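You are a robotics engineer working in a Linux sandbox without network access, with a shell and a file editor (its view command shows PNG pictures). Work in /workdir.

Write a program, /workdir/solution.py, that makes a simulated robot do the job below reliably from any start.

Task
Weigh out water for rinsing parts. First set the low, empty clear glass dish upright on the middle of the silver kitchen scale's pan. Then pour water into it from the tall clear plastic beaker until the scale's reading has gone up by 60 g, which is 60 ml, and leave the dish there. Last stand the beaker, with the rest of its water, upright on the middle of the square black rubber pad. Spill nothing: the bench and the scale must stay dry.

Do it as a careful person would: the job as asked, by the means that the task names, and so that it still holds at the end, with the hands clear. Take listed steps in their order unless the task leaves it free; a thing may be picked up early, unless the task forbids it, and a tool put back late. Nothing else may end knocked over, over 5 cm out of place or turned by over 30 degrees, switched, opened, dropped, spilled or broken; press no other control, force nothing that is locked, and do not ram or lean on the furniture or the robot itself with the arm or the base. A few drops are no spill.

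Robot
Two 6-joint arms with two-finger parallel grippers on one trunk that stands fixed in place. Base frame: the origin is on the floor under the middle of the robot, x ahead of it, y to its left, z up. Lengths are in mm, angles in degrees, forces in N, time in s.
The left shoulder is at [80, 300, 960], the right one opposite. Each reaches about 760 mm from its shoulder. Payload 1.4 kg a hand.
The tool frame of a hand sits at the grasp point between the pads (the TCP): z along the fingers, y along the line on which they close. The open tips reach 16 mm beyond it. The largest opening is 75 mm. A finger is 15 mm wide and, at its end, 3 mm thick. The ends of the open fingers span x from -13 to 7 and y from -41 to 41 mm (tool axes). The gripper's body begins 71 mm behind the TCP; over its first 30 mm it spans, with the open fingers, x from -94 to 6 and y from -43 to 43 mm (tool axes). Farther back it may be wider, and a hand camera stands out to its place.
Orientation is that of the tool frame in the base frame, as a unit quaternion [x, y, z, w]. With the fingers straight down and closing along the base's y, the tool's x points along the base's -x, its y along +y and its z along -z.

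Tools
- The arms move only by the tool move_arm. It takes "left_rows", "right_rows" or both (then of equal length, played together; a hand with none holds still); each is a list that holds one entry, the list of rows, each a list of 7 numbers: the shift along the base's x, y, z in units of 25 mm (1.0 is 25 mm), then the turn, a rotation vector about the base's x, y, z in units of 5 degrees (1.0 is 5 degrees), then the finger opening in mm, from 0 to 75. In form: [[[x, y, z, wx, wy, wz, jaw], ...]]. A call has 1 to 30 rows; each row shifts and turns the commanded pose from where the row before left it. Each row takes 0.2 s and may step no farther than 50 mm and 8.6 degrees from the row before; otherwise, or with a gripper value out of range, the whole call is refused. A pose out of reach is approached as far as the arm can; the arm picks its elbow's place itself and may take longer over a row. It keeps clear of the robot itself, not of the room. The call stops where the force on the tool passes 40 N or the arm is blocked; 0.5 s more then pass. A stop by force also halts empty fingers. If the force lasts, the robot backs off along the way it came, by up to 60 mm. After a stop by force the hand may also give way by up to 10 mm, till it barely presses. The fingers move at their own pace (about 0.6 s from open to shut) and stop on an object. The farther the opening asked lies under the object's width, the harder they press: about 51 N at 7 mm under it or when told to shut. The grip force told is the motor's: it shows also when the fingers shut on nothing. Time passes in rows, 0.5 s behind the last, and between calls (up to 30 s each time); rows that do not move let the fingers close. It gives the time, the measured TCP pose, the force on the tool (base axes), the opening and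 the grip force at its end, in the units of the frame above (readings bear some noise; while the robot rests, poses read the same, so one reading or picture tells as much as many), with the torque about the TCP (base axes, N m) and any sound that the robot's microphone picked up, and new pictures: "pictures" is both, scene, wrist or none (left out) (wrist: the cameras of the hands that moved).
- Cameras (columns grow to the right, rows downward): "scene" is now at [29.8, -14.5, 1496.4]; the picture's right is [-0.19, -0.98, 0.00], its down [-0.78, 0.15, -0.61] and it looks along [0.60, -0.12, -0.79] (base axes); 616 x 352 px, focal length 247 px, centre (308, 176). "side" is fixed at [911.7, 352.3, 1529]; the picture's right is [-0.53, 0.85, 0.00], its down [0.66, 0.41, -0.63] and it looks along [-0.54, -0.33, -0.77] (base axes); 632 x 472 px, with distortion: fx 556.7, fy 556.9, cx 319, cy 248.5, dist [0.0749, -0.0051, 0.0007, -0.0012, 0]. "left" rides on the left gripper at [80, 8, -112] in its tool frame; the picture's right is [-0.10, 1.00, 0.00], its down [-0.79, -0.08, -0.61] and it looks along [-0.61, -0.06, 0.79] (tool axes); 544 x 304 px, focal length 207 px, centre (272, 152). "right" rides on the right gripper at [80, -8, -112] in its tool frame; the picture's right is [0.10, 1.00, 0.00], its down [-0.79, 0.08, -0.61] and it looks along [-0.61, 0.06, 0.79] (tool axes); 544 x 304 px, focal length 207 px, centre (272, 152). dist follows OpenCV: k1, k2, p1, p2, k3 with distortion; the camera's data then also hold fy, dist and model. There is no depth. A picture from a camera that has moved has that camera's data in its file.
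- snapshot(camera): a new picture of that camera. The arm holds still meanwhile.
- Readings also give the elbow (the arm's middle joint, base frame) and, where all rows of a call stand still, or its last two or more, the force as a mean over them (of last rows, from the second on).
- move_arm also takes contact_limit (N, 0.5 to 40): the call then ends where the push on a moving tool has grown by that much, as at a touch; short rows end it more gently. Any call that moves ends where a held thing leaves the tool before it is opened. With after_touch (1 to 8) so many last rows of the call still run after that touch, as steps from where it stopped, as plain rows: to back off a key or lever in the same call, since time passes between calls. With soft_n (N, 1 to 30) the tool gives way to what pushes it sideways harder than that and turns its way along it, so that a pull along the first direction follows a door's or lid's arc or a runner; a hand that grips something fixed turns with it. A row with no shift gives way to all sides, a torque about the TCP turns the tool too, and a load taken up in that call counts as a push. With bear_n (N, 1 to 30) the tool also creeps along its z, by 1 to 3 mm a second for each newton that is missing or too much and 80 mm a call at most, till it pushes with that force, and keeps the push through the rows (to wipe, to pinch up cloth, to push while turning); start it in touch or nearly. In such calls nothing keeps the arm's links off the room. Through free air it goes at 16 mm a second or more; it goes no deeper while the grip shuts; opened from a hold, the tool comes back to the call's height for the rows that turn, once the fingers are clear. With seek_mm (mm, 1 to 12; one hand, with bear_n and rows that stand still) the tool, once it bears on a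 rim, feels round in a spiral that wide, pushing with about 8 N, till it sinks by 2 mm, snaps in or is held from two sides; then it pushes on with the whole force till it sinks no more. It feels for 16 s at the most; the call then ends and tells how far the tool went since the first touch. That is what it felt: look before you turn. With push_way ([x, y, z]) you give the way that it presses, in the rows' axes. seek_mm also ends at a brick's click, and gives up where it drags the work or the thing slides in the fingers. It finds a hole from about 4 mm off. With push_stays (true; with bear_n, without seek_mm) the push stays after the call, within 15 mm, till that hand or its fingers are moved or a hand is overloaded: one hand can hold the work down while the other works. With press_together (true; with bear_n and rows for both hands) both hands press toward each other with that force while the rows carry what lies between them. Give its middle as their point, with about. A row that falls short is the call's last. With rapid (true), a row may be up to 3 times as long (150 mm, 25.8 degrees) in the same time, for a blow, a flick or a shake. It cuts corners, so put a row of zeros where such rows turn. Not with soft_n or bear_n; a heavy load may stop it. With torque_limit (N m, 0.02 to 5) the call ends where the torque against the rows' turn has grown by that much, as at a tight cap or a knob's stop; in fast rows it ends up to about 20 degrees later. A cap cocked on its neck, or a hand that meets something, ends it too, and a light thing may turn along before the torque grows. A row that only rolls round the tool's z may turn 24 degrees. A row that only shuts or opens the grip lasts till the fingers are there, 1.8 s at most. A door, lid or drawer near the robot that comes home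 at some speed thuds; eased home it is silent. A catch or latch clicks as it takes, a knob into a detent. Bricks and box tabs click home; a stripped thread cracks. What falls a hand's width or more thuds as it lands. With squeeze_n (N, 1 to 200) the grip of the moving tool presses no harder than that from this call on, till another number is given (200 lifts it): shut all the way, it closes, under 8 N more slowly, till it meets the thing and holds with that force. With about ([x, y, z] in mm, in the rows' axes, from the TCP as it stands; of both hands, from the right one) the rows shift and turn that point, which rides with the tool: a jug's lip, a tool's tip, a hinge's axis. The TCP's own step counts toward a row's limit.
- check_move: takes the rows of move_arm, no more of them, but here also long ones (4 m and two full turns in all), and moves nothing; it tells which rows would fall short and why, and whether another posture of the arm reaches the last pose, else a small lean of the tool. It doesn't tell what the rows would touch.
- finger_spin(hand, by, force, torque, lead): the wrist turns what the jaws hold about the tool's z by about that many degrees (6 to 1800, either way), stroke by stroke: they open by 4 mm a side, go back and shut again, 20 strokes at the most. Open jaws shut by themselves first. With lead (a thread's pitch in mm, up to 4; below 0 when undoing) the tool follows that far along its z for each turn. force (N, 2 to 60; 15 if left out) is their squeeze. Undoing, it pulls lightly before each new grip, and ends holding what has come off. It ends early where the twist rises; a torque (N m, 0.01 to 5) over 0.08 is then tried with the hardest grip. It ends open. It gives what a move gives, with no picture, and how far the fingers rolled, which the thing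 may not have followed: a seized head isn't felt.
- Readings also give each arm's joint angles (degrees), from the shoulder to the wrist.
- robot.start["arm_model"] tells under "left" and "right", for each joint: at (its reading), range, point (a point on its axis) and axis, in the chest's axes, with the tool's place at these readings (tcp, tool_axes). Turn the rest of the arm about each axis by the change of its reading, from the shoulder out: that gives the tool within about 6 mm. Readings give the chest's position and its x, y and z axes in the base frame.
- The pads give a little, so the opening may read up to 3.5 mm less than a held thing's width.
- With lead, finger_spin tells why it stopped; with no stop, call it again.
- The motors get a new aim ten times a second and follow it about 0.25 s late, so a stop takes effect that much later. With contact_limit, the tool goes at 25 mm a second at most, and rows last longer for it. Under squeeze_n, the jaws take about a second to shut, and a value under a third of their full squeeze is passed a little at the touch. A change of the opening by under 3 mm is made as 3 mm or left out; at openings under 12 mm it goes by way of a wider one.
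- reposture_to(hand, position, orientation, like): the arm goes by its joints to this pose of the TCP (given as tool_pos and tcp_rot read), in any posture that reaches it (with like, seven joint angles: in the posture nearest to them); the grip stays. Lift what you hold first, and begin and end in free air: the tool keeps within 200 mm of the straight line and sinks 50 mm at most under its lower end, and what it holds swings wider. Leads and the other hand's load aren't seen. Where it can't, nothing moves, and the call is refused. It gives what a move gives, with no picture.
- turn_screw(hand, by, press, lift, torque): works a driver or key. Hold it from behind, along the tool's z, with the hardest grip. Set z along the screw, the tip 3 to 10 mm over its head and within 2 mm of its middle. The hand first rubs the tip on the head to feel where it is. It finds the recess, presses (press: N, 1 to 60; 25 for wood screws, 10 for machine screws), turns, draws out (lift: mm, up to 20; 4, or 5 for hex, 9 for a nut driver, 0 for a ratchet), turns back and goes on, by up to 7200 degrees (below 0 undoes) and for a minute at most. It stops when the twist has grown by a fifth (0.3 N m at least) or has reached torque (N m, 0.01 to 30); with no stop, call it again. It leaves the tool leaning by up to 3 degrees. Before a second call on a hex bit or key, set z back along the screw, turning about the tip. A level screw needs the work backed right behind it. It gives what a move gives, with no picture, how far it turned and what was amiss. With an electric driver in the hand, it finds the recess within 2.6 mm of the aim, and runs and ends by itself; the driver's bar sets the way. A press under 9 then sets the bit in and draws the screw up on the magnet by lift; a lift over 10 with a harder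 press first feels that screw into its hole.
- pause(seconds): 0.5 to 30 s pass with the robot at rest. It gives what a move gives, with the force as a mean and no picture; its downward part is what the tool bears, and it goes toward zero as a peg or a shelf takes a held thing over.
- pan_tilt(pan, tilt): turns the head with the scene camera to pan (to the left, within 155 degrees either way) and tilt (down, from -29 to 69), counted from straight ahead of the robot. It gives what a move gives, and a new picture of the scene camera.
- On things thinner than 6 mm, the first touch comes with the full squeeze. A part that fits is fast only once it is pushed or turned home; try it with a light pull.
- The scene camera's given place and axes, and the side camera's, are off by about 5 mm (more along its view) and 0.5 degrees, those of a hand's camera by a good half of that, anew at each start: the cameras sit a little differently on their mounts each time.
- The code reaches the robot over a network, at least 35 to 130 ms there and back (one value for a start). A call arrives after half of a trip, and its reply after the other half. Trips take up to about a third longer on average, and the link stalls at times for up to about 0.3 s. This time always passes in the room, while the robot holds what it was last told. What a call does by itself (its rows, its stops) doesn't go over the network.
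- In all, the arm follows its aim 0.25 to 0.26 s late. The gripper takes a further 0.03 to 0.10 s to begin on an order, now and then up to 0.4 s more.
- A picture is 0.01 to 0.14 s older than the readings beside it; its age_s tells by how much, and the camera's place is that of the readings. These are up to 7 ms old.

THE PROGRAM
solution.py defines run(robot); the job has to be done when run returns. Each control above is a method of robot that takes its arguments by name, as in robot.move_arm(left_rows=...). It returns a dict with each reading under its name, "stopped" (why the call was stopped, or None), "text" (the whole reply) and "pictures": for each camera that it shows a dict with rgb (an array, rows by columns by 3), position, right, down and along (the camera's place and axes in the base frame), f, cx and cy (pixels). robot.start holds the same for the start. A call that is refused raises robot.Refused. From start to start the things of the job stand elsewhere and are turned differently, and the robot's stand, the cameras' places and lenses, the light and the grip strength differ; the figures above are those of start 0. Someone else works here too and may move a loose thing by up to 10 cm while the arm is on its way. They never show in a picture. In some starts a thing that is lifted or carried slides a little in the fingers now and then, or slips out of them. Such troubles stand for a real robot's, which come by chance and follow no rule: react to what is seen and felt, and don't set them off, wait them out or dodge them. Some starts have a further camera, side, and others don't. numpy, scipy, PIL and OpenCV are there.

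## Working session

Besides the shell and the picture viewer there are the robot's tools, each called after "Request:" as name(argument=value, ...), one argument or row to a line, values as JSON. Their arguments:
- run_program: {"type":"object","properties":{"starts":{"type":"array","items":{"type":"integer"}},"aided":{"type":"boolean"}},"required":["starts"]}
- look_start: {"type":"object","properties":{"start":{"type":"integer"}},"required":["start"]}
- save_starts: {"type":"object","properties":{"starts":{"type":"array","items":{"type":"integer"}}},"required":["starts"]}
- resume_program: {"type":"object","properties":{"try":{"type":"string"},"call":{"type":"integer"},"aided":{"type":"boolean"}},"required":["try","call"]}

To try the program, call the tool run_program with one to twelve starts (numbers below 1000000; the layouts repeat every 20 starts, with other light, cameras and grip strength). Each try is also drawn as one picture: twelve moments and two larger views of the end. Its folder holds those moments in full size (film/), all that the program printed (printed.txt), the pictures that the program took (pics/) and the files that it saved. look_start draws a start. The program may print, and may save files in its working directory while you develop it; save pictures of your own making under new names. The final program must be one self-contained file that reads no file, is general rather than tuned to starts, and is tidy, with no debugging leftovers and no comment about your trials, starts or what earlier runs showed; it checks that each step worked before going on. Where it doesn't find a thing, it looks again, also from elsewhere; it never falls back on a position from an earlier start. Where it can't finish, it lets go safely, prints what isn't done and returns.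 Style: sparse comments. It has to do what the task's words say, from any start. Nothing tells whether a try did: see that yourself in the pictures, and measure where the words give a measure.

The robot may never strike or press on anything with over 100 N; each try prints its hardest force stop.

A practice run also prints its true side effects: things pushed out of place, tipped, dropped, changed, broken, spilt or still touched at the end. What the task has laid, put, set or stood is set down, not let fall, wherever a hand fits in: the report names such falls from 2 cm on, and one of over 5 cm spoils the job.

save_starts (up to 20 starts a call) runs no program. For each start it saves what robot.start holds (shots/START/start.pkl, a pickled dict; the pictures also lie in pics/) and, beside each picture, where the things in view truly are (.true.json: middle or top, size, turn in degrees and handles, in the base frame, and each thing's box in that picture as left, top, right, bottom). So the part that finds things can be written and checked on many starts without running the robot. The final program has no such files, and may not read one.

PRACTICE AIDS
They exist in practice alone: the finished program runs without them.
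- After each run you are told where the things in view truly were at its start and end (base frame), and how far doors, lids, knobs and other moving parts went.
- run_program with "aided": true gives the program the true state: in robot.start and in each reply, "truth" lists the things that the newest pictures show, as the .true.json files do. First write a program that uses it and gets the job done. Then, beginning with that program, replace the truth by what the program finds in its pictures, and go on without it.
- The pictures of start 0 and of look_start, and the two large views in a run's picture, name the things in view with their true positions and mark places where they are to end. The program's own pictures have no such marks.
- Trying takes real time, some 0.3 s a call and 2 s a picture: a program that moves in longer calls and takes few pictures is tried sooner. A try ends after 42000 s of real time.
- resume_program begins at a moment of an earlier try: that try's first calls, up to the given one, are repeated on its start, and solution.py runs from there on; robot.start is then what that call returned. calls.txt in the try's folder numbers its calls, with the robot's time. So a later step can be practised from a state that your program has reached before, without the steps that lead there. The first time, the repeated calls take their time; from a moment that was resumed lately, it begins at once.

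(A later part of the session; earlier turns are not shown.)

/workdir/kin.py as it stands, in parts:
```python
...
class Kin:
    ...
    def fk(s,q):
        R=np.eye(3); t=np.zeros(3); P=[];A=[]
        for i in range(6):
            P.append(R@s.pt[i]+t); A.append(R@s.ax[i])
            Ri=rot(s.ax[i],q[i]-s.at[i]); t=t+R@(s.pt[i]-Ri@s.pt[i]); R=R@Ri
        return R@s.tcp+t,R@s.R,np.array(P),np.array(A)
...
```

Request:
run_program(
  starts=[0,1,3],
  aided=true,
)

```text
start 0: the program ran to its end; ended at 37 s after 36 calls; force stops 0; side effects: none; picture: runs/003_start0/film.png
truly, at the start (base frame, mm): glass rinsing dish middle [640.0, -80.0, 790.0], turned -1.0 degrees; kitchen scale pan top [638.0, 80.0, 778.0], turned -90.0 degrees; plastic water beaker middle [496.0, -227.0, 808.0], turned 3.0 degrees; black rubber pad middle [510.0, -100.0, 760.0], turned 180.0 degrees; steel parts dish middle [590.0, 320.0, 781.0], turned 180.0 degrees; kitchen scale tare button middle [534.0, 25.0, 779.0], slid to -0.0 (shut 0.0, open 2.0); masking tape middle [570.0, 550.0, 772.0], turned 180.0 degrees
truly, at the end (base frame, mm): glass rinsing dish middle [640.0, -80.0, 790.0], turned -1.0 degrees; kitchen scale pan top [638.0, 80.0, 778.0], turned -90.0 degrees; plastic water beaker middle [496.0, -227.0, 808.0], turned 3.0 degrees; black rubber pad middle [510.0, -100.0, 760.0], turned 180.0 degrees; kitchen scale tare button middle [534.0, 25.0, 779.0], slid to -0.0 (shut 0.0, open 2.0); salmon soldering mat middle [525.0, -448.0, 761.0], turned 180.0 degrees; cotton bud pot middle [750.0, -230.0, 807.0], turned 180.0 degrees; black memory chip middle [502.0, -504.0, 763.0], turned -149.0 degrees; steel parts dish middle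 [590.0, 320.0, 781.0], turned 180.0 degrees; blue repaired board middle [550.0, -510.0, 764.0], turned -168.0 degrees; red precision screwdriver middle [697.0, -475.0, 819.0], turned 180.0 degrees; cut shield lid middle [590.0, -500.0, 763.0], turned -103.0 degrees; square processor chip middle [480.0, -525.0, 763.0], turned -172.0 degrees; masking tape middle [570.0, 550.0, 772.0], turned 180.0 degrees; kitchen scale middle [620.0, 80.0, 769.0], turned -90.0 degrees; blue precision screwdriver middle [697.0, -503.0, 819.0], turned 180.0 degrees
truly, parts that move: kitchen scale tare button slides from 0 (shut) to 2 (open) mm: -0 at the start, -0 to -0 on the way, -0 at the end; top bench drawer slides from 0 (shut) to 340 (open) mm: 0 at the start, 0 to 0 on the way, 0 at the end; soldering heat knob turns from 0 (shut) to 90 (open) degrees: 0 at the start, 0 to 0 on the way, 0 at the end; desk fan speed dial turns from 0 (shut) to 120 (open) degrees: 0 at the start, 0 to 0 on the way, 0 at the end; desk fan vanes turns from 0 (shut) to 180 (open) degrees: -0 at the start, -0 to -0 on the way, -0 at the end
away left t 1.2 p [ 330.3  378.8 1020.9] err [ 0.3 -1.2  0.9] [0.3 0.3 0.3] F [1.4, -0.3, 0.6] w 75.1 0.0
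away right t 3.3 p [ 326.5 -417.4 1020.3] err [-3.5  2.6  0.3] [-0.4  0.7 -0.3] F [-4.1, 3.7, -3.5] w 75.1 0.1
l1 left t 7.0 p [505.9 103.  962.9] err [-2.1  3.   2.9] [-0.6 -0.4 -0.1] F [-10.3, 4.7, -4.2] w 75.1 0.0
l2 left t 8.3 p [511.2  27.2 921.9] err [ 3.2 -2.8  1.9] [-0.3 -0.1 -0.4] F [-11.6, 8.0, -3.0] w 75.1 0.0
l3 left t 9.9 p [577.3 -16.8 959. ] err [-0.7  3.2 -1. ] [ 0.5 -0.   1.1] F [1.8, -0.6, -0.2] w 75.1 0.0
l4 left t 11.1 p [619.5 -49.9 919.3] err [ 1.5  0.1 -0.7] [-0.3  0.1 -0.2] F [4.0, -1.8, 0.6] w 75.1 0.1
l5 left t 12.7 p [616.4  77.6 908. ] err [ -1.6  -2.4 -12. ] [ 0.4  0.4 -0.3] F [-0.5, -0.2, -1.0] w 75.1 0.1
l6 left t 15.7 p [537.9  79.9 911.1] err [-0.1 -0.1 11.1] [-0.3 -0.5 -0.5] F [0.5, 0.1, 0.2] w 75.1 0.1
l1 left t 17.7 p [509.9 100.2 950.7] err [ 1.9  0.2 -9.3] [ 0.7 -0.1  1.1] F [5.1, -3.2, 1.5] w 75.1 0.0
away left t 20.3 p [ 327.8  380.8 1024.6] err [-2.2  0.8  4.6] [-0.1 -0.  -0.7] F [4.6, 0.7, 2.5] w 75.1 0.2
r1 right t 22.5 p [ 479.1 -223.9  982. ] err [ 1.1 -3.9  2. ] [ 0.8 -0.6  0.5] F [5.2, 0.5, 3.2] w 75.1 0.1
r2 right t 23.9 p [ 444.7 -218.5  927. ] err [ 6.7  1.5 -3. ] [-0.   0.1 -0.2] F [7.3, 0.1, 1.6] w 75.1 0.1
r3 right t 25.4 p [ 434.8 -200.   928.9] err [-3.2  0.  -1.1] [-0.2  0.6 -0.3] F [5.7, 1.7, 1.1] w 75.1 0.1
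r4 right t 27.0 p [ 557.4 -121.6  968.4] err [-0.6 -1.6  8.4] [ 0.4 -1.3  0.6] F [-5.9, -3.0, -1.2] w 75.1 0.0
r5 right t 28.4 p [587.  -18.6 931.8] err [-1.   1.4  1.8] [ 0.1  0.6 -0.3] F [-6.5, -3.4, 1.2] w 75.1 0.1
r6 right t 30.3 p [590.6 -20.7 928.6] err [ 2.6 -0.7 -1.4] [ 0.3 -0.3 -0.4] F [1.4, -0.7, 2.0] w 75.1 0.1
r7 right t 32.3 p [586.9 -19.9 918.9] err [ -1.1   0.1 -11.1] [-0.6  0.6 -0.4] F [5.8, 3.1, 0.0] w 75.1 0.0
r4 right t 35.5 p [ 557.6 -118.6  960.7] err [-0.4  1.4  0.7] [-0.9 -0.5  0.4] F [0.2, 0.9, -0.7] w 75.1 0.0
r1 right t 37.1 p [ 476.7 -218.3  977.1] err [-1.3  1.7 -2.9] [-0.1  0.6 -0.2] F [-7.5, -0.2, -2.7] w 75.1 0.2

start 1: the program ran to its end; ended at 35 s after 36 calls; force stops 0; side effects: none; picture: runs/003_start1/film.png
truly, at the start (base frame, mm): glass rinsing dish middle [623.0, -22.0, 790.0], turned 177.0 degrees; kitchen scale pan top [588.0, 130.0, 778.0], turned -90.0 degrees; plastic water beaker middle [428.0, -225.0, 808.0], turned -150.0 degrees; black rubber pad middle [460.0, -50.0, 760.0], turned 180.0 degrees; kitchen scale tare button middle [484.0, 75.0, 779.0], slid to -0.0 (shut 0.0, open 2.0); kitchen scale middle [570.0, 130.0, 769.0], turned -90.0 degrees
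truly, at the end (base frame, mm): glass rinsing dish middle [623.0, -22.0, 790.0], turned 177.0 degrees; kitchen scale pan top [588.0, 130.0, 778.0], turned -90.0 degrees; plastic water beaker middle [428.0, -225.0, 808.0], turned -150.0 degrees; black rubber pad middle [460.0, -50.0, 760.0], turned 180.0 degrees; kitchen scale tare button middle [484.0, 75.0, 779.0], slid to -0.0 (shut 0.0, open 2.0); cotton bud pot middle [700.0, -180.0, 807.0], turned 180.0 degrees; salmon soldering mat middle [475.0, -398.0, 761.0], turned 180.0 degrees; steel parts dish middle [540.0, 370.0, 781.0], turned 180.0 degrees; red precision screwdriver middle [647.0, -425.0, 819.0], turned 180.0 degrees; blue repaired board middle [500.0, -460.0, 764.0], turned -168.0 degrees; cut shield lid middle [540.0, -450.0, 763.0], turned -103.0 degrees; masking tape middle [520.0, 600.0, 772.0], turned 180.0 degrees; blue precision screwdriver middle [647.0, -453.0, 819.0], turned 180.0 degrees; kitchen scale middle [570.0, 130.0, 769.0], turned -90.0 degrees; black driver stand middle [645.0, -450.0, 781.0], turned 180.0 degrees; yellow precision screwdriver middle [647.0, -481.0, 819.0], turned 180.0 degrees
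truly, parts that move: kitchen scale tare button slides from 0 (shut) to 2 (open) mm: -0 at the start, -0 to -0 on the way, -0 at the end; top bench drawer slides from 0 (shut) to 340 (open) mm: 0 at the start, 0 to 0 on the way, 0 at the end; soldering heat knob turns from 0 (shut) to 90 (open) degrees: 0 at the start, 0 to 0 on the way, 0 at the end; desk fan speed dial turns from 0 (shut) to 120 (open) degrees: 0 at the start, 0 to 0 on the way, 0 at the end; desk fan vanes turns from 0 (shut) to 180 (open) degrees: -0 at the start, -0 to -0 on the way, -0 at the end; shallow bench drawer slides from 0 (shut) to 340 (open) mm: 0 at the start, 0 to 0 on the way, 0 at the end
away left t 2.2 p [ 327.1  381.  1020.5] err [-2.9  1.   0.5] [0.4 0.1 0.2] F [-4.0, -1.9, -4.1] w 74.9 0.1
away right t 4.3 p [ 323.5 -417.3 1021.5] err [-6.5  2.7  1.5] [-0.   0.3 -0.3] F [-5.1, 3.9, -4.3] w 74.9 0.0
l1 left t 7.6 p [458.2 150.1 963.3] err [0.2 0.1 3.3] [-0.5  0.2  0.2] F [-0.4, -0.6, 0.4] w 74.9 0.0
l2 left t 8.8 p [457.8  77.9 916.6] err [-0.2 -2.1 -3.4] [ 0.4  0.3 -0.7] F [-6.6, 5.0, -0.8] w 74.9 0.0
l3 left t 10.2 p [527.8  33.4 957.4] err [-0.2  3.4 -2.6] [0.2 0.2 0.9] F [-7.1, 3.5, -2.7] w 74.9 0.0
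l4 left t 11.3 p [571.3   1.9 930.2] err [ 3.3  1.9 10.2] [-0.9 -1.   0.1] F [-0.7, 0.8, 1.2] w 74.9 0.1
l5 left t 12.7 p [567.1 128.  902.9] err [ -0.9  -2.  -17.1] [ 0.8  1.  -0.4] F [7.0, -2.5, -1.7] w 74.9 0.1
l6 left t 15.5 p [487.1 129.6 903.5] err [-0.9 -0.4  3.5] [ 0.5  0.2 -0.4] F [3.0, -0.3, -1.8] w 74.9 0.0
l1 left t 17.3 p [459.9 149.7 960.3] err [ 1.9 -0.3  0.3] [-0.  -0.4  0.5] F [3.2, -2.5, -0.2] w 74.9 0.0
away left t 19.3 p [ 326.9  375.3 1020.9] err [-3.1 -4.7  0.9] [-0.5  0.5 -0. ] F [0.0, 0.0, -1.9] w 74.9 0.1
r1 right t 21.3 p [ 431.8 -173.6  981.3] err [ 3.8 -3.6  1.3] [ 0.2 -0.2  0.2] F [-8.2, -3.4, -3.6] w 74.9 0.0
r2 right t 22.5 p [ 391.9 -170.6  927.3] err [ 3.9 -0.6 -2.7] [-0.1  0.4 -0. ] F [5.5, -0.2, 1.9] w 74.9 0.1
r3 right t 23.7 p [ 387.1 -149.8  929.4] err [-0.9  0.2 -0.6] [-0.1  0.2 -0.3] F [5.3, 4.0, 1.1] w 74.9 0.0
r4 right t 25.1 p [510.1 -72.7 965.2] err [ 2.1 -2.7  5.2] [ 0.6 -0.9  0.9] F [-7.0, -4.8, -3.0] w 74.9 0.1
r5 right t 26.3 p [537.9  34.8 931.8] err [-0.1  4.8  1.8] [ 0.  -0.1 -0.4] F [-3.2, -2.5, 0.8] w 74.9 0.1
r6 right t 28.1 p [536.5  28.3 920.5] err [-1.5 -1.7 -9.5] [-0.3  0.8 -0.6] F [4.9, 3.3, -0.7] w 74.9 0.0
r7 right t 29.9 p [537.5  29.9 925.5] err [-0.5 -0.1 -4.5] [-0.1  0.3  0.2] F [4.5, 3.2, -0.3] w 74.9 0.1
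r4 right t 33.0 p [504.2 -69.4 961.8] err [-3.8  0.6  1.8] [-1.4 -0.2  0.1] F [-5.5, -1.9, -2.4] w 74.9 0.0
r1 right t 34.5 p [ 431.7 -168.3  982.5] err [3.7 1.7 2.5] [ 0.3 -0.4 -0.6] F [-3.5, -0.3, -2.1] w 74.9 0.1

start 3: the program ran to its end; ended at 36 s after 36 calls; force stops 0; side effects: none; picture: runs/003_start3/film.png
truly, at the start (base frame, mm): glass rinsing dish middle [675.0, -37.0, 790.0], turned 72.0 degrees; kitchen scale pan top [638.0, 130.0, 778.0], turned -90.0 degrees; plastic water beaker middle [483.0, -185.0, 808.0], turned -21.0 degrees; black rubber pad middle [510.0, -50.0, 760.0], turned -180.0 degrees; kitchen scale tare button middle [534.0, 75.0, 779.0], slid to -0.0 (shut 0.0, open 2.0)
truly, at the end (base frame, mm): glass rinsing dish middle [675.0, -37.0, 790.0], turned 72.0 degrees; kitchen scale pan top [638.0, 130.0, 778.0], turned -90.0 degrees; plastic water beaker middle [483.0, -185.0, 808.0], turned -21.0 degrees; black rubber pad middle [510.0, -50.0, 760.0], turned -180.0 degrees; salmon soldering mat middle [525.0, -398.0, 761.0], turned -180.0 degrees; cotton bud pot middle [750.0, -180.0, 807.0], turned -180.0 degrees; kitchen scale tare button middle [534.0, 75.0, 779.0], slid to -0.0 (shut 0.0, open 2.0); black memory chip middle [502.0, -454.0, 763.0], turned -149.0 degrees; steel parts dish middle [590.0, 370.0, 781.0], turned 180.0 degrees; blue repaired board middle [550.0, -460.0, 764.0], turned -168.0 degrees; red precision screwdriver middle [697.0, -424.0, 819.0], turned 180.0 degrees; cut shield lid middle [590.0, -450.0, 763.0], turned -103.0 degrees; square processor chip middle [480.0, -475.0, 763.0], turned -172.0 degrees; blue precision screwdriver middle [697.0, -452.0,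 819.0], turned 180.0 degrees; kitchen scale middle [620.0, 130.0, 769.0], turned -90.0 degrees; black driver stand middle [695.0, -450.0, 781.0], turned 180.0 degrees
truly, parts that move: kitchen scale tare button slides from 0 (shut) to 2 (open) mm: -0 at the start, -0 to -0 on the way, -0 at the end; left mouse button slides from 0 (shut) to 1 (open) mm: -0 at the start, -0 to -0 on the way, -0 at the end; top bench drawer slides from 0 (shut) to 340 (open) mm: 0 at the start, 0 to 0 on the way, 0 at the end; soldering heat knob turns from 0 (shut) to 90 (open) degrees: 0 at the start, 0 to 0 on the way, 0 at the end; desk fan speed dial turns from 0 (shut) to 120 (open) degrees: 0 at the start, 0 to 0 on the way, 0 at the end
away left t 2.2 p [ 325.1  378.7 1019.2] err [-4.9 -1.3 -0.8] [ 0.2 -0.   0.4] F [-5.2, -2.3, -4.8] w 75.1 0.0
away right t 4.4 p [ 326.2 -418.6 1017.2] err [-3.8  1.4 -2.8] [-0.2  0.1  0.1] F [-5.6, 2.3, -3.2] w 75.1 0.2
l1 left t 7.8 p [516.9 152.5 964.2] err [8.9 2.5 4.2] [-0.5 -0.7  0.1] F [-8.9, 3.3, -3.5] w 75.1 0.0
l2 left t 9.1 p [505.8  78.9 919.7] err [-2.2 -1.1 -0.3] [-0.   0.8 -0.9] F [0.2, -0.2, 0.6] w 75.1 0.1
l3 left t 10.7 p [575.8  32.9 959.7] err [-2.2  2.9 -0.3] [-0.   0.1  0.9] F [0.9, -0.5, 0.1] w 75.1 0.1
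l4 left t 11.7 p [620.3   0.8 927.3] err [2.3 0.8 7.3] [-0.1 -0.7  0. ] F [-5.5, 4.0, 1.0] w 75.1 0.2
l5 left t 13.2 p [614.8 127.3 901.8] err [ -3.2  -2.7 -18.2] [ 0.6  1.6 -0. ] F [-3.9, 1.5, -1.5] w 75.1 0.0
l6 left t 16.2 p [538.4 128.9 906.6] err [ 0.4 -1.1  6.6] [ 0.8 -0.7 -0.3] F [-1.3, -0.3, 0.1] w 75.1 0.0
l1 left t 18.1 p [507.1 148.9 955.3] err [-0.9 -1.1 -4.7] [0.4 0.6 0.2] F [-6.8, 1.1, -4.0] w 75.1 0.1
away left t 20.4 p [ 333.3  380.2 1023.8] err [3.3 0.2 3.8] [ 0.2 -0.5  0.3] F [1.3, -0.3, -1.0] w 75.1 0.0
r1 right t 22.8 p [ 481.  -174.5  985.1] err [ 3.  -4.5  5.1] [ 0.5 -0.5 -0.5] F [-10.8, -4.2, -5.2] w 75.1 0.0
r2 right t 24.0 p [ 441.8 -168.4  926.2] err [ 3.8  1.6 -3.8] [-0.5  1.   0.4] F [7.6, 2.3, 1.5] w 75.1 0.0
r3 right t 25.3 p [ 436.7 -148.2  929. ] err [-1.3  1.8 -1. ] [-0.1  0.1 -0.4] F [6.2, 3.1, 0.1] w 75.1 0.0
r4 right t 26.7 p [553.7 -72.2 966.6] err [-4.3 -2.2  6.6] [ 0.6 -1.4  0.5] F [-10.8, -5.3, -4.6] w 75.1 0.0
r5 right t 28.0 p [588.9  32.1 935.5] err [0.9 2.1 5.5] [-0.1  0.1 -0.2] F [0.3, -0.2, 2.7] w 75.1 0.0
r6 right t 29.9 p [590.5  27.5 919.9] err [  2.5  -2.5 -10.1] [-0.2  1.  -0.4] F [-0.8, 0.0, 0.2] w 75.1 0.0
r7 right t 31.7 p [588.2  30.9 920.1] err [ 0.2  0.9 -9.9] [-0.2  1.   0.1] F [4.9, 3.8, -0.9] w 75.1 0.1
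r4 right t 34.8 p [557.  -69.1 973.6] err [-1.   0.9 13.6] [-1.4 -1.1  0. ] F [0.7, 0.6, 0.3] w 75.1 0.0
r1 right t 36.3 p [ 479.6 -169.3  971.2] err [ 1.6  0.7 -8.8] [-0.1  1.   0. ] F [-4.4, -1.9, -2.0] w 75.1 0.0
```

```bash
cd /workdir; cat > vis0.py <<'E'
import numpy as np, cv2, pickle
from scipy.spatial.transform import Rotation as Rot
def fromrv(w): return Rot.from_rotvec(np.radians(w)).as_matrix()
def rv(R): return np.degrees(Rot.from_matrix(R).as_rotvec())
def orth(M):
    u,_,v=np.linalg.svd(M); return u@v
def sample(img,uv):
    uv=np.asarray(uv,np.float32); sh=uv.shape[:-1]; uv=uv.reshape(-1,2); n=len(uv); w=1024
    uv=np.vstack([uv,np.zeros((-n%w,2),np.float32)]).reshape(-1,w,2)
    out=cv2.remap(img,uv,None,cv2.INTER_LINEAR,borderMode=cv2.BORDER_CONSTANT,borderValue=0)
    return out.reshape(-1,*img.shape[2:])[:n].reshape(sh+img.shape[2:])
class View:
    def __init__(s,pic,r=None,side=None):
        s.rgb=pic['rgb']; s.pos=np.array(pic['position'],float); s.R=orth(np.array([pic['right'],pic['down'],pic['along']]).T)
        s.f=pic['f']; s.c=np.array([pic['cx'],pic['cy']])-0.5
        im=s.rgb.astype(np.float32); R,G,B=im[...,0],im[...,1],im[...,2]
        s.ch={'R':np.log(R+15),'G':np.log(G+15),'green':np.log((G+15)/(R+15))}
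        m=np.full(R.shape,255,np.uint8)
        if side:
            p=np.array(r[side+'_tool_pos']); Rt=Rot.from_quat(r[side+'_tcp_rot']).as_matrix(); w=r[side+'_gripper_width']/2
            s.tp,s.tR=p,Rt
            for sg in (1,-1):
                P=np.array([(7,w,16),(-13,w,16),(7,w+4,16),(7,w+24,-66),(7,w,-75),(-66,w,-70),(-66,w+24,-70),(7,w+24,-85)])*[1,sg,1]
                cv2.fillConvexPoly(m,cv2.convexHull(s.proj(P@Rt.T+p).astype(np.int32)),0)
            P=np.array([(x,y,z) for x in (7,-90) for y in (-50,50) for z in (-70,-110)] +[(-50,-40,-38),(-50,40,-38)])
            cv2.fillConvexPoly(m,cv2.convexHull(s.proj(P@Rt.T+p).astype(np.int32)),0)
            m=cv2.erode(m,np.ones((11,11)))
        m[:3]=m[-3:]=0; m[:,:3]=m[:,-3:]=0
        s.free=(m>0).astype(np.float32)
    def proj(s,P,pos=None,R=None):
        d=(np.asarray(P,float)-(s.pos if pos is None else pos))@(s.R if R is None else R)
        return s.c+s.f*d[...,:2]/np.maximum(d[...,2:],1e-3)
def outline(c,z,a,b,r,yaw,gap=8):
    P=[];N=[]
    for k in range(4):
        u,v=(a/2,b/2) if k%2==0 else (b/2,a/2)
        t=np.arange(-(v-max(r,4)),v-max(r,4)+.1,gap); t-=t.mean()
        p=[(u,y) for y in t]; n=[(1,0)]*len(t)
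        if r>5:
            for g in np.radians([22,45,68]): p.append((u-r+r*np.cos(g),v-r+r*np.sin(g))); n.append((np.cos(g),np.sin(g)))
        g=np.radians(yaw+90*k); M=np.array([[np.cos(g),np.sin(g)],[-np.sin(g),np.cos(g)]])
        P+=list(np.array(p)@M); N+=list(np.array(n)@M)
    P=np.array(P)+c; return np.c_[P,np.full(len(P),z)],np.c_[N,np.zeros(len(N))]
def normals(v,P,N):
    u=v.proj(P); t=v.proj(P+np.cross([0,0,1],N))-u; n=np.stack([t[:,1],-t[:,0]],1); n/=np.linalg.norm(n,axis=1)[:,None]+1e-9
    n*=np.sign(((v.proj(P+N)-u)*n).sum(1))[:,None]; return u,n
def coarse(v,edges,span=7.5):
    g=np.arange(-span,span+.1,0.75); W=np.stack(np.meshgrid(g,g,np.arange(-4.5,4.6,1.5)),-1).reshape(-1,3); Rs=fromrv(W)
    sc=np.zeros(len(W))
    for P,N,ch,sg in edges:
        P=P[::2];N=N[::2]; u,n=normals(v,P,N); d=(P-v.pos)@v.R; ok=d[:,2]>30
        if not ok.any(): continue
        d=d[ok]@Rs; n=n[ok]; U=v.c+v.f*d[...,:2]/np.maximum(d[...,2:],1); im=cv2.GaussianBlur(v.ch[ch],(0,0),1.5)
        sc+=(np.tanh(sg*(sample(im,U-3*n)-sample(im,U+3*n))/0.4)*sample(v.free,U)).sum(1)
    v.R=v.R@Rs[np.argmax(sc)]
def measure(v,P,N,ch,sg,reach):
    u,n=normals(v,P,N); t=np.arange(-reach-1,reach+1.01,0.5); U=u[:,None]+n[:,None]*t[:,None]
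    tt=np.stack([-n[:,1],n[:,0]],1)[:,None]
    pr=sum(sample(v.ch[ch],U+k*tt) for k in (-1,0,1))/3; g=sg*(pr[:,:-4]-pr[:,4:]); t=t[2:-2]
    i=np.argmax(g*np.exp(-0.5*(t/reach)**2),1).clip(1,len(t)-2); k=np.arange(len(P)); a,b,c=g[k,i-1],g[k,i],g[k,i+1]
    off=t[i]+0.5*np.clip(0.5*(a-c)/np.minimum(a-2*b+c,-1e-6),-1,1)
    ok=(b>0.12)&(sample(v.free,u)>0.99)&((P-v.pos)@v.R[:,2]>30)
    return P[ok],(u+n*off[:,None])[ok],n[ok]
def refine(v,edges,p0,R0,sp=15,sr=5):
    for reach,s in ((8,3),(6,2),(4,1),(3,.7),(2,.5),(2,.5)):
        M=[measure(v,*e,reach) for e in edges]; P,U,n=[np.vstack(x) for x in zip(*M)]
        for _ in range(3):
            f=lambda x:((v.proj(P,v.pos+x[:3],fromrv(x[3:])@v.R)-U)*n).sum(1)
            e=f(np.zeros(6)); J=np.stack([(f(np.eye(6)[i]*.01)-e)/.01 for i in range(6)],1); w=1/(1+(e/s)**2)/1.5**2
            pw=np.r_[[1/sp**2]*3,[1/sr**2]*3]; x0=np.r_[v.pos-p0,rv(v.R@R0.T)]
            H=J.T@(J*w[:,None])+np.diag(pw); x=-np.linalg.solve(H,J.T@(w*e)+pw*x0)
            v.pos=v.pos+x[:3]; v.R=fromrv(x[3:])@v.R
    return (np.abs(e)<1).sum(),len(e),np.sqrt(np.diag(np.linalg.inv(H))),[np.median(((v.proj(m[0])-m[1])*m[2]).sum(1)).round(2) if len(m[0]) else None for m in M]
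def true_edges(T,front=-190):
    p=np.array(T['kitchen scale pan']['top'][:2])-[18,0]
    E=[(*outline(p,777,220,170,20,0),'R',1)]
    q=T['black rubber pad']; P,N=outline(q['centre'][:2],761,150,156,0,q['yaw']); k=P[:,0]>p[0]+front+10
    E.append((P[k],N[k],'G',-1))
    E.append((*outline(p+[-95,-528],762,160,250,8,0),'R',1))
    y=np.arange(-650,500,12.); E.append((np.c_[np.full(len(y),p[0]+front),y+p[1],np.full(len(y),760)],np.tile([-1.,0,0],(len(y),1)),'green',1))
    return E
E
cat > t2.py <<'E'
from vis0 import *
import sys
np.set_printoptions(precision=1,suppress=True,linewidth=200)
out=[]
for run in sys.argv[1:]:
    st,LOG=pickle.load(open(run+'/log.pkl','rb')); T={t['name']:t for t in st['truth']}; E=true_edges(T); ims=[]
    for tag,side,_,_,r in LOG:
        for n,pic in r.get('pictures',{}).items():
            v=View(pic,r,n if n!='scene' else None); p0,R0=v.pos.copy(),v.R.copy()
            coarse(v,E); res=refine(v,E,p0,R0)
            if n=='scene': print(tag,v.pos-p0,rv(v.R@R0.T),res[3]); continue
            D=v.R@R0.T; tp=v.pos+D@(v.tp-p0)
            print(tag,'tcp',tp-v.tp,'tool',(tp-v.tp)@v.tR,'rot',rv(D),'tool',rv(D)@v.tR,res[0],res[1],res[2][:3],*res[3])
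            im=v.rgb.copy(); im[v.free==0]//=2
            for P,N,_,_ in E:
                for u in v.proj(P):
                    if abs(u).max()<2000: cv2.circle(im,tuple(np.round(u).astype(int)),1,(255,0,255),-1)
            ims.append(im)
    cv2.imwrite('v/a.png',np.vstack([np.hstack(ims[i:i+3]) for i in (1,4,7,11)])[...,::-1])
E
python3 t2.py runs/003_start0 runs/003_start1 runs/003_start3
```

```text
scene [ 2.8 -7.6 -2.5] [0.8 0.4 0.1] [np.float64(-0.45), np.float64(0.92), np.float64(-0.35), np.float64(0.23)]Traceback (most recent call last):
  File "/workdir/t2.py", line 9, in <module>
    v=View(pic,r,n if n!='scene' else None); p0,R0=v.pos.copy(),v.R.copy()
  File "/workdir/vis0.py", line 20, in __init__
    p=np.array(r[side+'_tool_pos']); Rt=Rot.from_quat(r[side+'_tcp_rot']).as_matrix(); w=r[side+'_gripper_width']/2
               ~^^^^^^^^^^^^^^^^^^
KeyError: 'left_tool_pos'
```

View /workdir/v/a.png

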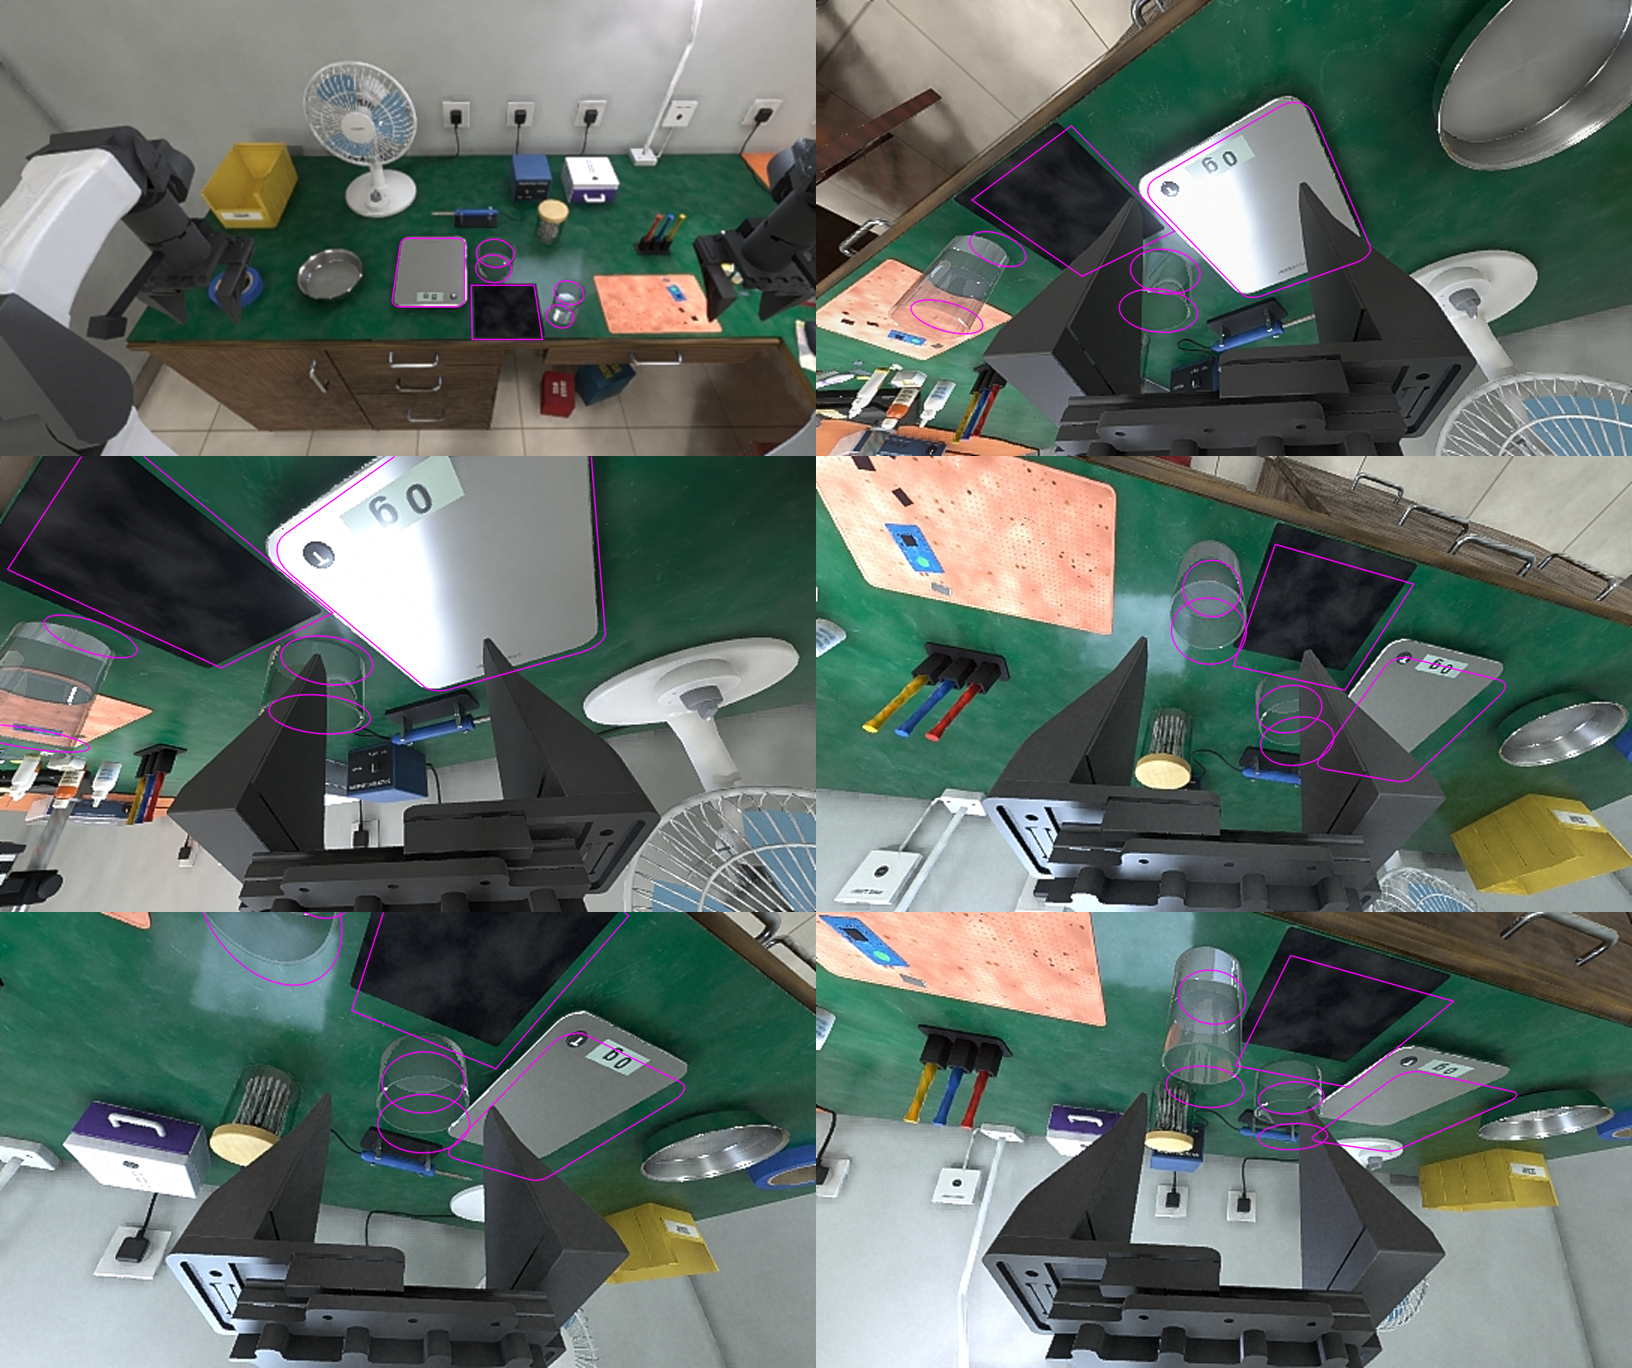

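```bash
cd /workdir; sed -i "s/    for tag,side,_,_,r in LOG:/    for tag,side,_,_,r in LOG:\n        if 'left_tool_pos' in r: rr=r/; s/View(pic,r,/View(pic,rr,/" t2.py; python3 t2.py runs/003_start0 runs/003_start1 runs/003_start3; python3 -c "
import pickle
st,LOG=pickle.load(open('runs/003_start0/log.pkl','rb')); r=LOG[4][4]; print(r.keys(), r['text'], r['pictures']['left']['age_s'])"
```

```text
scene [ 2.8 -7.6 -2.5] [0.8 0.4 0.1] [np.float64(-0.45), np.float64(0.92), np.float64(-0.35), np.float64(0.23)]
l1 tcp [ 4.3 -1.  -0.7] tool [-3.8  0.8  2.1] rot [ 1.  -1.4  1.2] tool [-1.7 -0.8 -0.6] 211 231 [1.3 0.7 1.2] 0.0 0.21 -0.07 2.06
l2 tcp [ 4.6 -1.3 -1.9] tool [-3.8  0.1  3.5] rot [ 0.8 -1.6  1. ] tool [-1.4 -1.3 -0.5] 172 175 [1.1 0.8 0.9] 0.01 0.26 -0.02 None
l3 tcp [ 6.5 -3.1 -0.9] tool [-4.9  0.7  5.3] rot [ 0.6 -0.9  1.4] tool [-1.6 -0.4 -0.5] 82 85 [2.9 1.3 2.5] -0.07 0.27 -0.02 None
l4 tcp [1.9 1.5 2.2] tool [-2.3  2.3 -0.7] rot [ 0.4 -0.9  1.8] tool [-1.9 -0.5 -0.4] 50 50 [ 7.3 10.6  9.2] None None -0.02 None
l5 tcp [ 3.7 -4.8 -1.5] tool [-3.9 -0.3  4.9] rot [ 0.7 -0.9  1.2] tool [-1.6  0.3 -0.3] 199 218 [1.2 0.7 1.2] -0.03 0.12 -0.08 -0.91
l6 tcp [ 3.8  0.2 -1.7] tool [-3.  -0.5  2.9] rot [ 0.9 -1.3  1.1] tool [-0.8 -1.6 -0.7] 92 92 [1.2 2.4 1.4] 0.02 0.09 None None
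l1 tcp [ 4.4  0.  -1.6] tool [-3.2  1.7  2.9] rot [ 1.1 -1.4  1.2] tool [-1.9 -0.9 -0.6] 198 210 [1.2 0.7 1.1] -0.05 0.15 -0.01 2.01
r1 tcp [0.1 1.  6.4] tool [-2.   1.1 -6.1] rot [ 1.4 -4.4  0.4] tool [-0.6 -4.6 -0.3] 164 167 [2.9 2.1 1.6] -0.14 0.16 -0.1 2.38
r2 tcp [-2.   1.5 13. ] tool [ -6.1   1.9 -11.6] rot [ 1.3 -4.5  0.6] tool [-0.6 -4.6 -0.3] 172 174 [1.9 1.8 1.3] -0.19 0.14 -0.07 None
r3 tcp [-11.    2.6  20.2] tool [ -9.5   6.9 -19.9] rot [ 0.4 -4.9  0.5] tool [ 0.7 -4.6 -1.6] 142 160 [2.2 2.5 2.9] -0.23 -0.08 None 0.05
r4 tcp [-1.5  3.3 12.6] tool [ -7.3   3.6 -10.3] rot [ 1.5 -4.2  1.1] tool [-0.6 -4.4 -0.9] 66 67 [7.2 4.  4.7] -0.03 None None None
r5 tcp [-1.4  3.5 12.9] tool [-10.6   3.8  -7.2] rot [ 2.3 -3.7  1.3] tool [-1.2 -4.4 -0.5] 28 28 [13.9 13.8  8. ] 0.02 None None None
r6 tcp [-6.8 -0.7 16.5] tool [ -9.6  -3.6 -14.6] rot [ 2.4 -3.5  1.2] tool [ 1.3 -4.2 -0.3] 81 85 [1.3 3.3 3.5] -0.02 None None 0.1
r7 tcp [-4.6  1.9 19.5] tool [ -8.3 -11.8 -14.1] rot [ 2.5 -2.1  1.3] tool [ 2.2 -2.7  0.2] 87 100 [1.9 1.4 2.3] -0.02 0.07 None 0.76
r4 tcp [-1.6  5.  11.6] tool [-6.9  5.  -9.5] rot [ 1.5 -4.1  1.5] tool [-0.8 -4.4 -1.1] 69 71 [6.3 3.7 4.6] -0.03 None None None
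r1 tcp [-4.1  3.8  6.5] tool [ 1.6  4.5 -7.1] rot [ 1.1 -4.7  0.8] tool [-0.4 -4.8 -0.8] 144 187 [3.4 2.  1.8] -0.34 0.36 0.05 0.44
scene [-8.  -1.9 -4.4] [ 0.3 -0.1  0.6] [np.float64(-0.11), np.float64(0.15), np.float64(-0.13), np.float64(0.33)]
l1 tcp [ 2.4  2.7 -8.6] tool [1.7 3.5 8.5] rot [-0.2  3.3  0.9] tool [ 0.9  3.  -1.3] 201 236 [1.3 0.9 1.3] -0.09 0.42 -0.21 2.1
l2 tcp [ 3.5  6.6 -9.1] tool [1.4 7.3 9.2] rot [0.2 3.3 0.8] tool [ 0.3  3.3 -1. ] 179 181 [1.  0.8 0.9] -0.02 0.39 -0.12 None
l3 tcp [  8.3   3.9 -12.1] tool [ 3.6  7.5 12.8] rot [0.7 4.  0.4] tool [ 0.8  3.9 -1.1] 104 106 [2.2 1.1 2. ] -0.05 0.17 -0.09 None
l4 tcp [  3.5   6.4 -11.1] tool [9.  7.4 6.4] rot [1.  2.5 0.4] tool [-0.1  2.6 -0.6] 50 50 [ 7.3 10.7  9.3] None None 0.02 None
l5 tcp [  3.5   3.2 -12.4] tool [ 8.1  2.  10.4] rot [0.2 3.7 0.5] tool [ 2.2  2.6 -1.6] 177 212 [1.1 0.8 1.1] -0.08 0.63 -0.31 2.04
l6 tcp [ 3.   5.5 -9.9] tool [-1.2  5.4 10.3] rot [-0.5  3.1  1. ] tool [-0.8  3.  -1.2] 100 100 [1.1 1.7 1.4] -0.01 0.16 None None
l1 tcp [ 2.7  3.2 -9.2] tool [1.9 3.9 9.2] rot [-0.2  3.3  0.7] tool [ 1.   3.1 -1.1] 197 225 [1.3 0.9 1.2] -0.09 0.36 -0.13 2.02
r1 tcp [-3.  -0.1 -1.3] tool [3.1 1.  0.5] rot [ 1.6  1.2 -0.4] tool [-1.7  0.6  0.9] 149 190 [3.4 1.6 2. ] -0.64 0.68 0.14 0.12
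r2 tcp [-3.4 -2.  -2.7] tool [ 4.7 -0.6  0. ] rot [1.6 0.5 0.4] tool [-1.6 -0.1  0.6] 151 203 [1.4 1.3 1.8] -1.12 0.37 0.02 0.07
r3 tcp [-6.2  1.3  3. ] tool [ 0.5  4.6 -5.3] rot [0.1 0.8 0.5] tool [-0.8  0.6  0.1] 166 187 [1.7 1.5 2.2] -0.47 -0.09 None 0.02
r4 tcp [ 4.1 -0.4 -2.9] tool [-1.1 -2.3  4.3] rot [1.  0.9 0.5] tool [-1.4  0.3  0.3] 87 87 [2.6 1.9 3.7] -0.01 -0.07 None None
r5 tcp [-2.7 -2.8 -3.5] tool [ 5.  -0.8 -1.1] rot [-0.3  0.6  0.3] tool [-0.3  0.7 -0.1] 48 48 [12.5  6.4  4.3] -0.0 None None None
r6 tcp [ 6.4 -4.1 -4.3] tool [ 5.4 -4.8  4.9] rot [-0.2  1.9  1.6] tool [-2.5  0.4 -0.2] 115 129 [1.1 0.6 1.8] -0.07 None None 0.1
r7 tcp [ 6.6 -3.5 -3.4] tool [ 6.5 -1.5  4.8] rot [-0.4  2.3  1.4] tool [-2.5 -0.9 -0. ] 94 105 [1.5 1.2 1.7] -0.03 0.09 None 0.23
r4 tcp [ 1.2  1.2 -7.2] tool [2.8 0.7 6.8] rot [0.7 1.3 0.7] tool [-1.4  0.8  0.1] 101 103 [2.  1.6 3.3] -0.03 -0.03 None None
r1 tcp [-1.1  1.9 -0.9] tool [0.7 2.1 0.8] rot [ 1.4  0.7 -0.2] tool [-1.4  0.2  0.6] 145 188 [3.4 1.7 2. ] -0.65 0.79 0.08 0.26
scene [-0.9 -9.7  3.8] [0.7 0.3 0.2] [np.float64(-0.44), np.float64(0.72), np.float64(-0.46), np.float64(0.21)]
l1 tcp [ 3.4  3.9 -6.2] tool [0.3 4.8 6.5] rot [-0.1  3.8  1.1] tool [ 0.8  3.6 -1.5] 166 205 [1.3 1.1 1.4] -0.07 0.52 -0.07 1.98
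l2 tcp [ 3.7  7.3 -5.3] tool [-0.3  7.9  5.7] rot [0.7 3.7 1.1] tool [-0.2  3.8 -1.1] 157 185 [1.2 1.1 1. ] -0.12 0.6 -0.02 2.03
l3 tcp [ 8.3  5.1 -8.7] tool [1.7 8.3 9.9] rot [1.1 5.1 1. ] tool [ 0.3  5.1 -1.6] 101 102 [2.7 1.3 2.4] -0.08 0.28 -0.21 None
l4 tcp [  3.2   4.  -11.8] tool [8.8 4.9 7.9] rot [0.9 4.  1. ] tool [-0.1  3.9 -1.5] 50 50 [4.4 2.4 3.1] -0.08 None -0.02 None
l5 tcp [  0.6   1.5 -11.9] tool [ 7.7 -1.1  9.1] rot [0.1 4.3 1. ] tool [ 2.2  3.1 -2.2] 172 201 [1.4 0.8 1.1] -0.07 0.66 -0.43 -1.75
l6 tcp [ 4.1  4.3 -6.7] tool [-2.9  3.5  7.8] rot [0.2 3.6 1.5] tool [-1.9  3.1 -1.3] 97 97 [1.2 2.9 1.5] -0.0 0.41 None None
l1 tcp [ 2.8  2.8 -6.6] tool [0.5 3.5 6.8] rot [0.1 3.7 0.9] tool [ 0.7  3.5 -1.2] 168 220 [1.3 1.1 1.3] -0.11 0.46 -0.04 2.02
r1 tcp [-5.1 -2.5 -2.5] tool [ 6.1 -0.9  0.9] rot [-0.7  2.6 -2.1] tool [0.5 2.7 2. ] 153 196 [3.3 1.5 1.7] -0.37 0.29 0.09 0.21
r2 tcp [-5.9 -4.1 -8.5] tool [10.5 -1.9  3.2] rot [-0.3  2.5 -2. ] tool [0.7 2.4 2. ] 160 185 [1.4 1.2 1.7] -0.47 0.34 -0.02 0.08
r3 tcp [-7.2 -2.1 -7.6] tool [10.5  1.9 -0.6] rot [-0.5  3.  -1.9] tool [0.7 2.9 2.1] 169 189 [1.6 1.3 2.3] -0.33 -0.09 None 0.02
r4 tcp [-0.4 -4.1 -9.3] tool [ 7.2 -3.5  6.2] rot [-0.6  2.8 -1.7] tool [0.5 2.7 1.8] 100 100 [1.9 1.7 3.3] -0.03 -0.03 None None
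r5 tcp [ -0.6  -5.1 -13.1] tool [12.6 -4.   4.9] rot [-0.7  3.  -1.4] tool [0.6 3.  1.6] 52 52 [12.1  5.7  4.1] 0.01 None None None
r6 tcp [  3.   -8.8 -12.8] tool [14.7 -0.8  5.8] rot [-1.2  3.5 -1. ] tool [-1.7  3.2  1.3] 116 127 [0.9 0.6 1.9] -0.07 None None 0.26
r7 tcp [  4.9 -11.  -12.2] tool [14.9  6.   5.7] rot [-1.4  3.8 -1.3] tool [-3.5  1.9  1.5] 95 105 [1.4 1.1 1.6] -0.04 0.06 None 0.17
r4 tcp [ -1.1  -1.6 -10.2] tool [ 7.3 -0.7  7.3] rot [-0.7  2.7 -1.5] tool [0.4 2.8 1.4] 98 98 [2.  1.8 3.3] -0.0 -0.09 None None
r1 tcp [-6.5 -1.3 -3.1] tool [7.1 0.7 1.4] rot [-1.   2.4 -2. ] tool [0.7 2.6 1.9] 152 189 [3.  1.4 1.8] -0.38 0.37 0.12 0.18
dict_keys(['stopped', 'text', 'taken', 'truth', 'pictures']) taken 0.046
```

```bash
cd /workdir; cat > t3.py <<'E'
from vis0 import *
from kin import Kin
from scipy.optimize import least_squares
import sys
np.set_printoptions(precision=1,suppress=True,linewidth=200)
for run in sys.argv[1:]:
    st,LOG=pickle.load(open(run+'/log.pkl','rb')); T={t['name']:t for t in st['truth']}; E=true_edges(T)[:3]
    D={'left':[],'right':[]}
    for tag,side,_,_,r in LOG:
        if 'left_tool_pos' in r: rr=r
        for n,pic in r.get('pictures',{}).items():
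            if n=='scene': continue
            v=View(pic,rr,n); p0,R0=v.pos.copy(),v.R.copy(); coarse(v,E); refine(v,E,p0,R0)
            P,U,N=[np.vstack(x) for x in zip(*[measure(v,*e,2) for e in E])]
            k=abs(((v.proj(P)-U)*N).sum(1))<1.2
            D[n].append((tag,v,p0,R0,np.array(rr[n+'_joint angles'])[[0,1,3,4,5,6]],P[k],U[k],N[k]))
    for n in D:
        K=Kin(st,n)
        print('fk err',np.array([np.linalg.norm(K.fk(d[4])[0]-d[1].tp) for d in D[n]]))
        def pose(x,d,y):
            _,v,p0,R0,q,*_=d; a,A,_,_=K.fk(q); b,B,_,_=K.fk(q+x[:6]); Dm=B@A.T
            Rt=Dm@v.tR; tp=v.tp+b-a+y[:3]; Dm=fromrv(y[3:])@Dm
            return tp+Dm@(p0-v.tp)+Rt@x[6:9], fromrv(Rt@x[9:12])@Dm@R0
        def res(x):
            o=[x[:12]/np.array([1,1,2,3,3,3,3,3,3,.3,.3,.3]),x[12:]/np.tile([1.5]*3+[.3]*3,len(D[n]))]
            for i,d in enumerate(D[n]):
                o.append(((d[1].proj(d[5],*pose(x,d,x[12+6*i:18+6*i]))-d[6])*d[7]).sum(1)/1.0)
            return np.concatenate(o)
        s=least_squares(res,np.zeros(12+6*len(D[n]))); x=s.x; sd=np.sqrt(np.diag(np.linalg.inv(s.jac.T@s.jac)))
        print(run,n,x[:6],x[6:9],x[9:12],'sd',sd[:9]); y=x[12:].reshape(-1,6); print('  view rms',y.std(0).round(2),'max',abs(y).max(0))
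E
python3 t3.py runs/003_start0 runs/003_start1 runs/003_start3
```

```text
fk err [0.3 0.3 0.3 0.4 0.9 0.5 0.5]
runs/003_start0 left [ 0.6  0.   0.3 -1.   2.   0.9] [-1.1  0.7  1.4] [-0. -0. -0.] sd [0.2 0.4 0.9 0.6 0.3 0.3 1.1 1.6 1.9]
  view rms [0.6 0.7 0.5 0.1 0.1 0.1] max [1.3 1.7 1.  0.2 0.1 0.2]
fk err [0.5 0.4 0.4 0.5 0.4 0.2 0.7 0.6 0.4]
runs/003_start0 right [ 0.5 -1.9  2.4 -4.1 -0.3 -0.2] [ 4.  -0.5 -5.4] [-0.1 -0.7  0. ] sd [0.2 0.3 0.4 0.4 0.3 0.3 1.3 1.3 1.6]
  view rms [1.4 1.6 2.5 0.2 0.2 0.2] max [2.4 2.8 5.  0.3 0.6 0.4]
fk err [0.2 0.5 0.4 0.8 0.4 0.8 0.3]
runs/003_start1 left [-1.   2.2 -2.2  2.8 -1.1  0.3] [-4.1  0.3  3.3] [ 0.2  0.3 -0. ] sd [0.2 0.4 0.6 0.5 0.3 0.3 1.3 1.6 1.9]
  view rms [0.5 0.9 0.4 0.1 0.2 0.1] max [1.3 1.7 0.9 0.2 0.3 0.1]
fk err [0.4 0.6 0.3 0.7 0.6 0.4 0.8 0.5 0.4]
runs/003_start1 right [-1.1  1.  -0.6  0.3 -2.1 -0.4] [-0.8  0.4 -0.2] [-0.2  0.  -0. ] sd [0.2 0.3 0.4 0.4 0.3 0.3 1.2 1.3 1.4]
  view rms [0.9 1.1 0.8 0.2 0.2 0.2] max [1.4 2.  2.  0.3 0.3 0.4]
fk err [0.4 0.6 0.4 0.4 0.5 0.5 0.5]
runs/003_start3 left [-0.8  2.9 -3.6  4.2 -0.6  0.8] [-7.4 -0.4 -0.1] [ 0.2  0.3 -0. ] sd [0.2 0.4 0.8 0.6 0.3 0.3 1.2 1.6 1.9]
  view rms [0.7 1.4 0.9 0.1 0.2 0.1] max [1.8 2.7 1.7 0.2 0.5 0.2]
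fk err [0.4 0.4 0.3 0.4 0.3 0.8 1.  0.6 0.2]
runs/003_start3 right [-0.7  1.5 -1.3  2.2  0.2  1.3] [-0.7  1.9  0.3] [-0.2  0.3 -0. ] sd [0.2 0.3 0.4 0.4 0.3 0.3 1.1 1.3 1.5]
  view rms [0.8 1.3 1.4 0.1 0.1 0.2] max [1.8 2.9 2.4 0.2 0.3 0.3]
```

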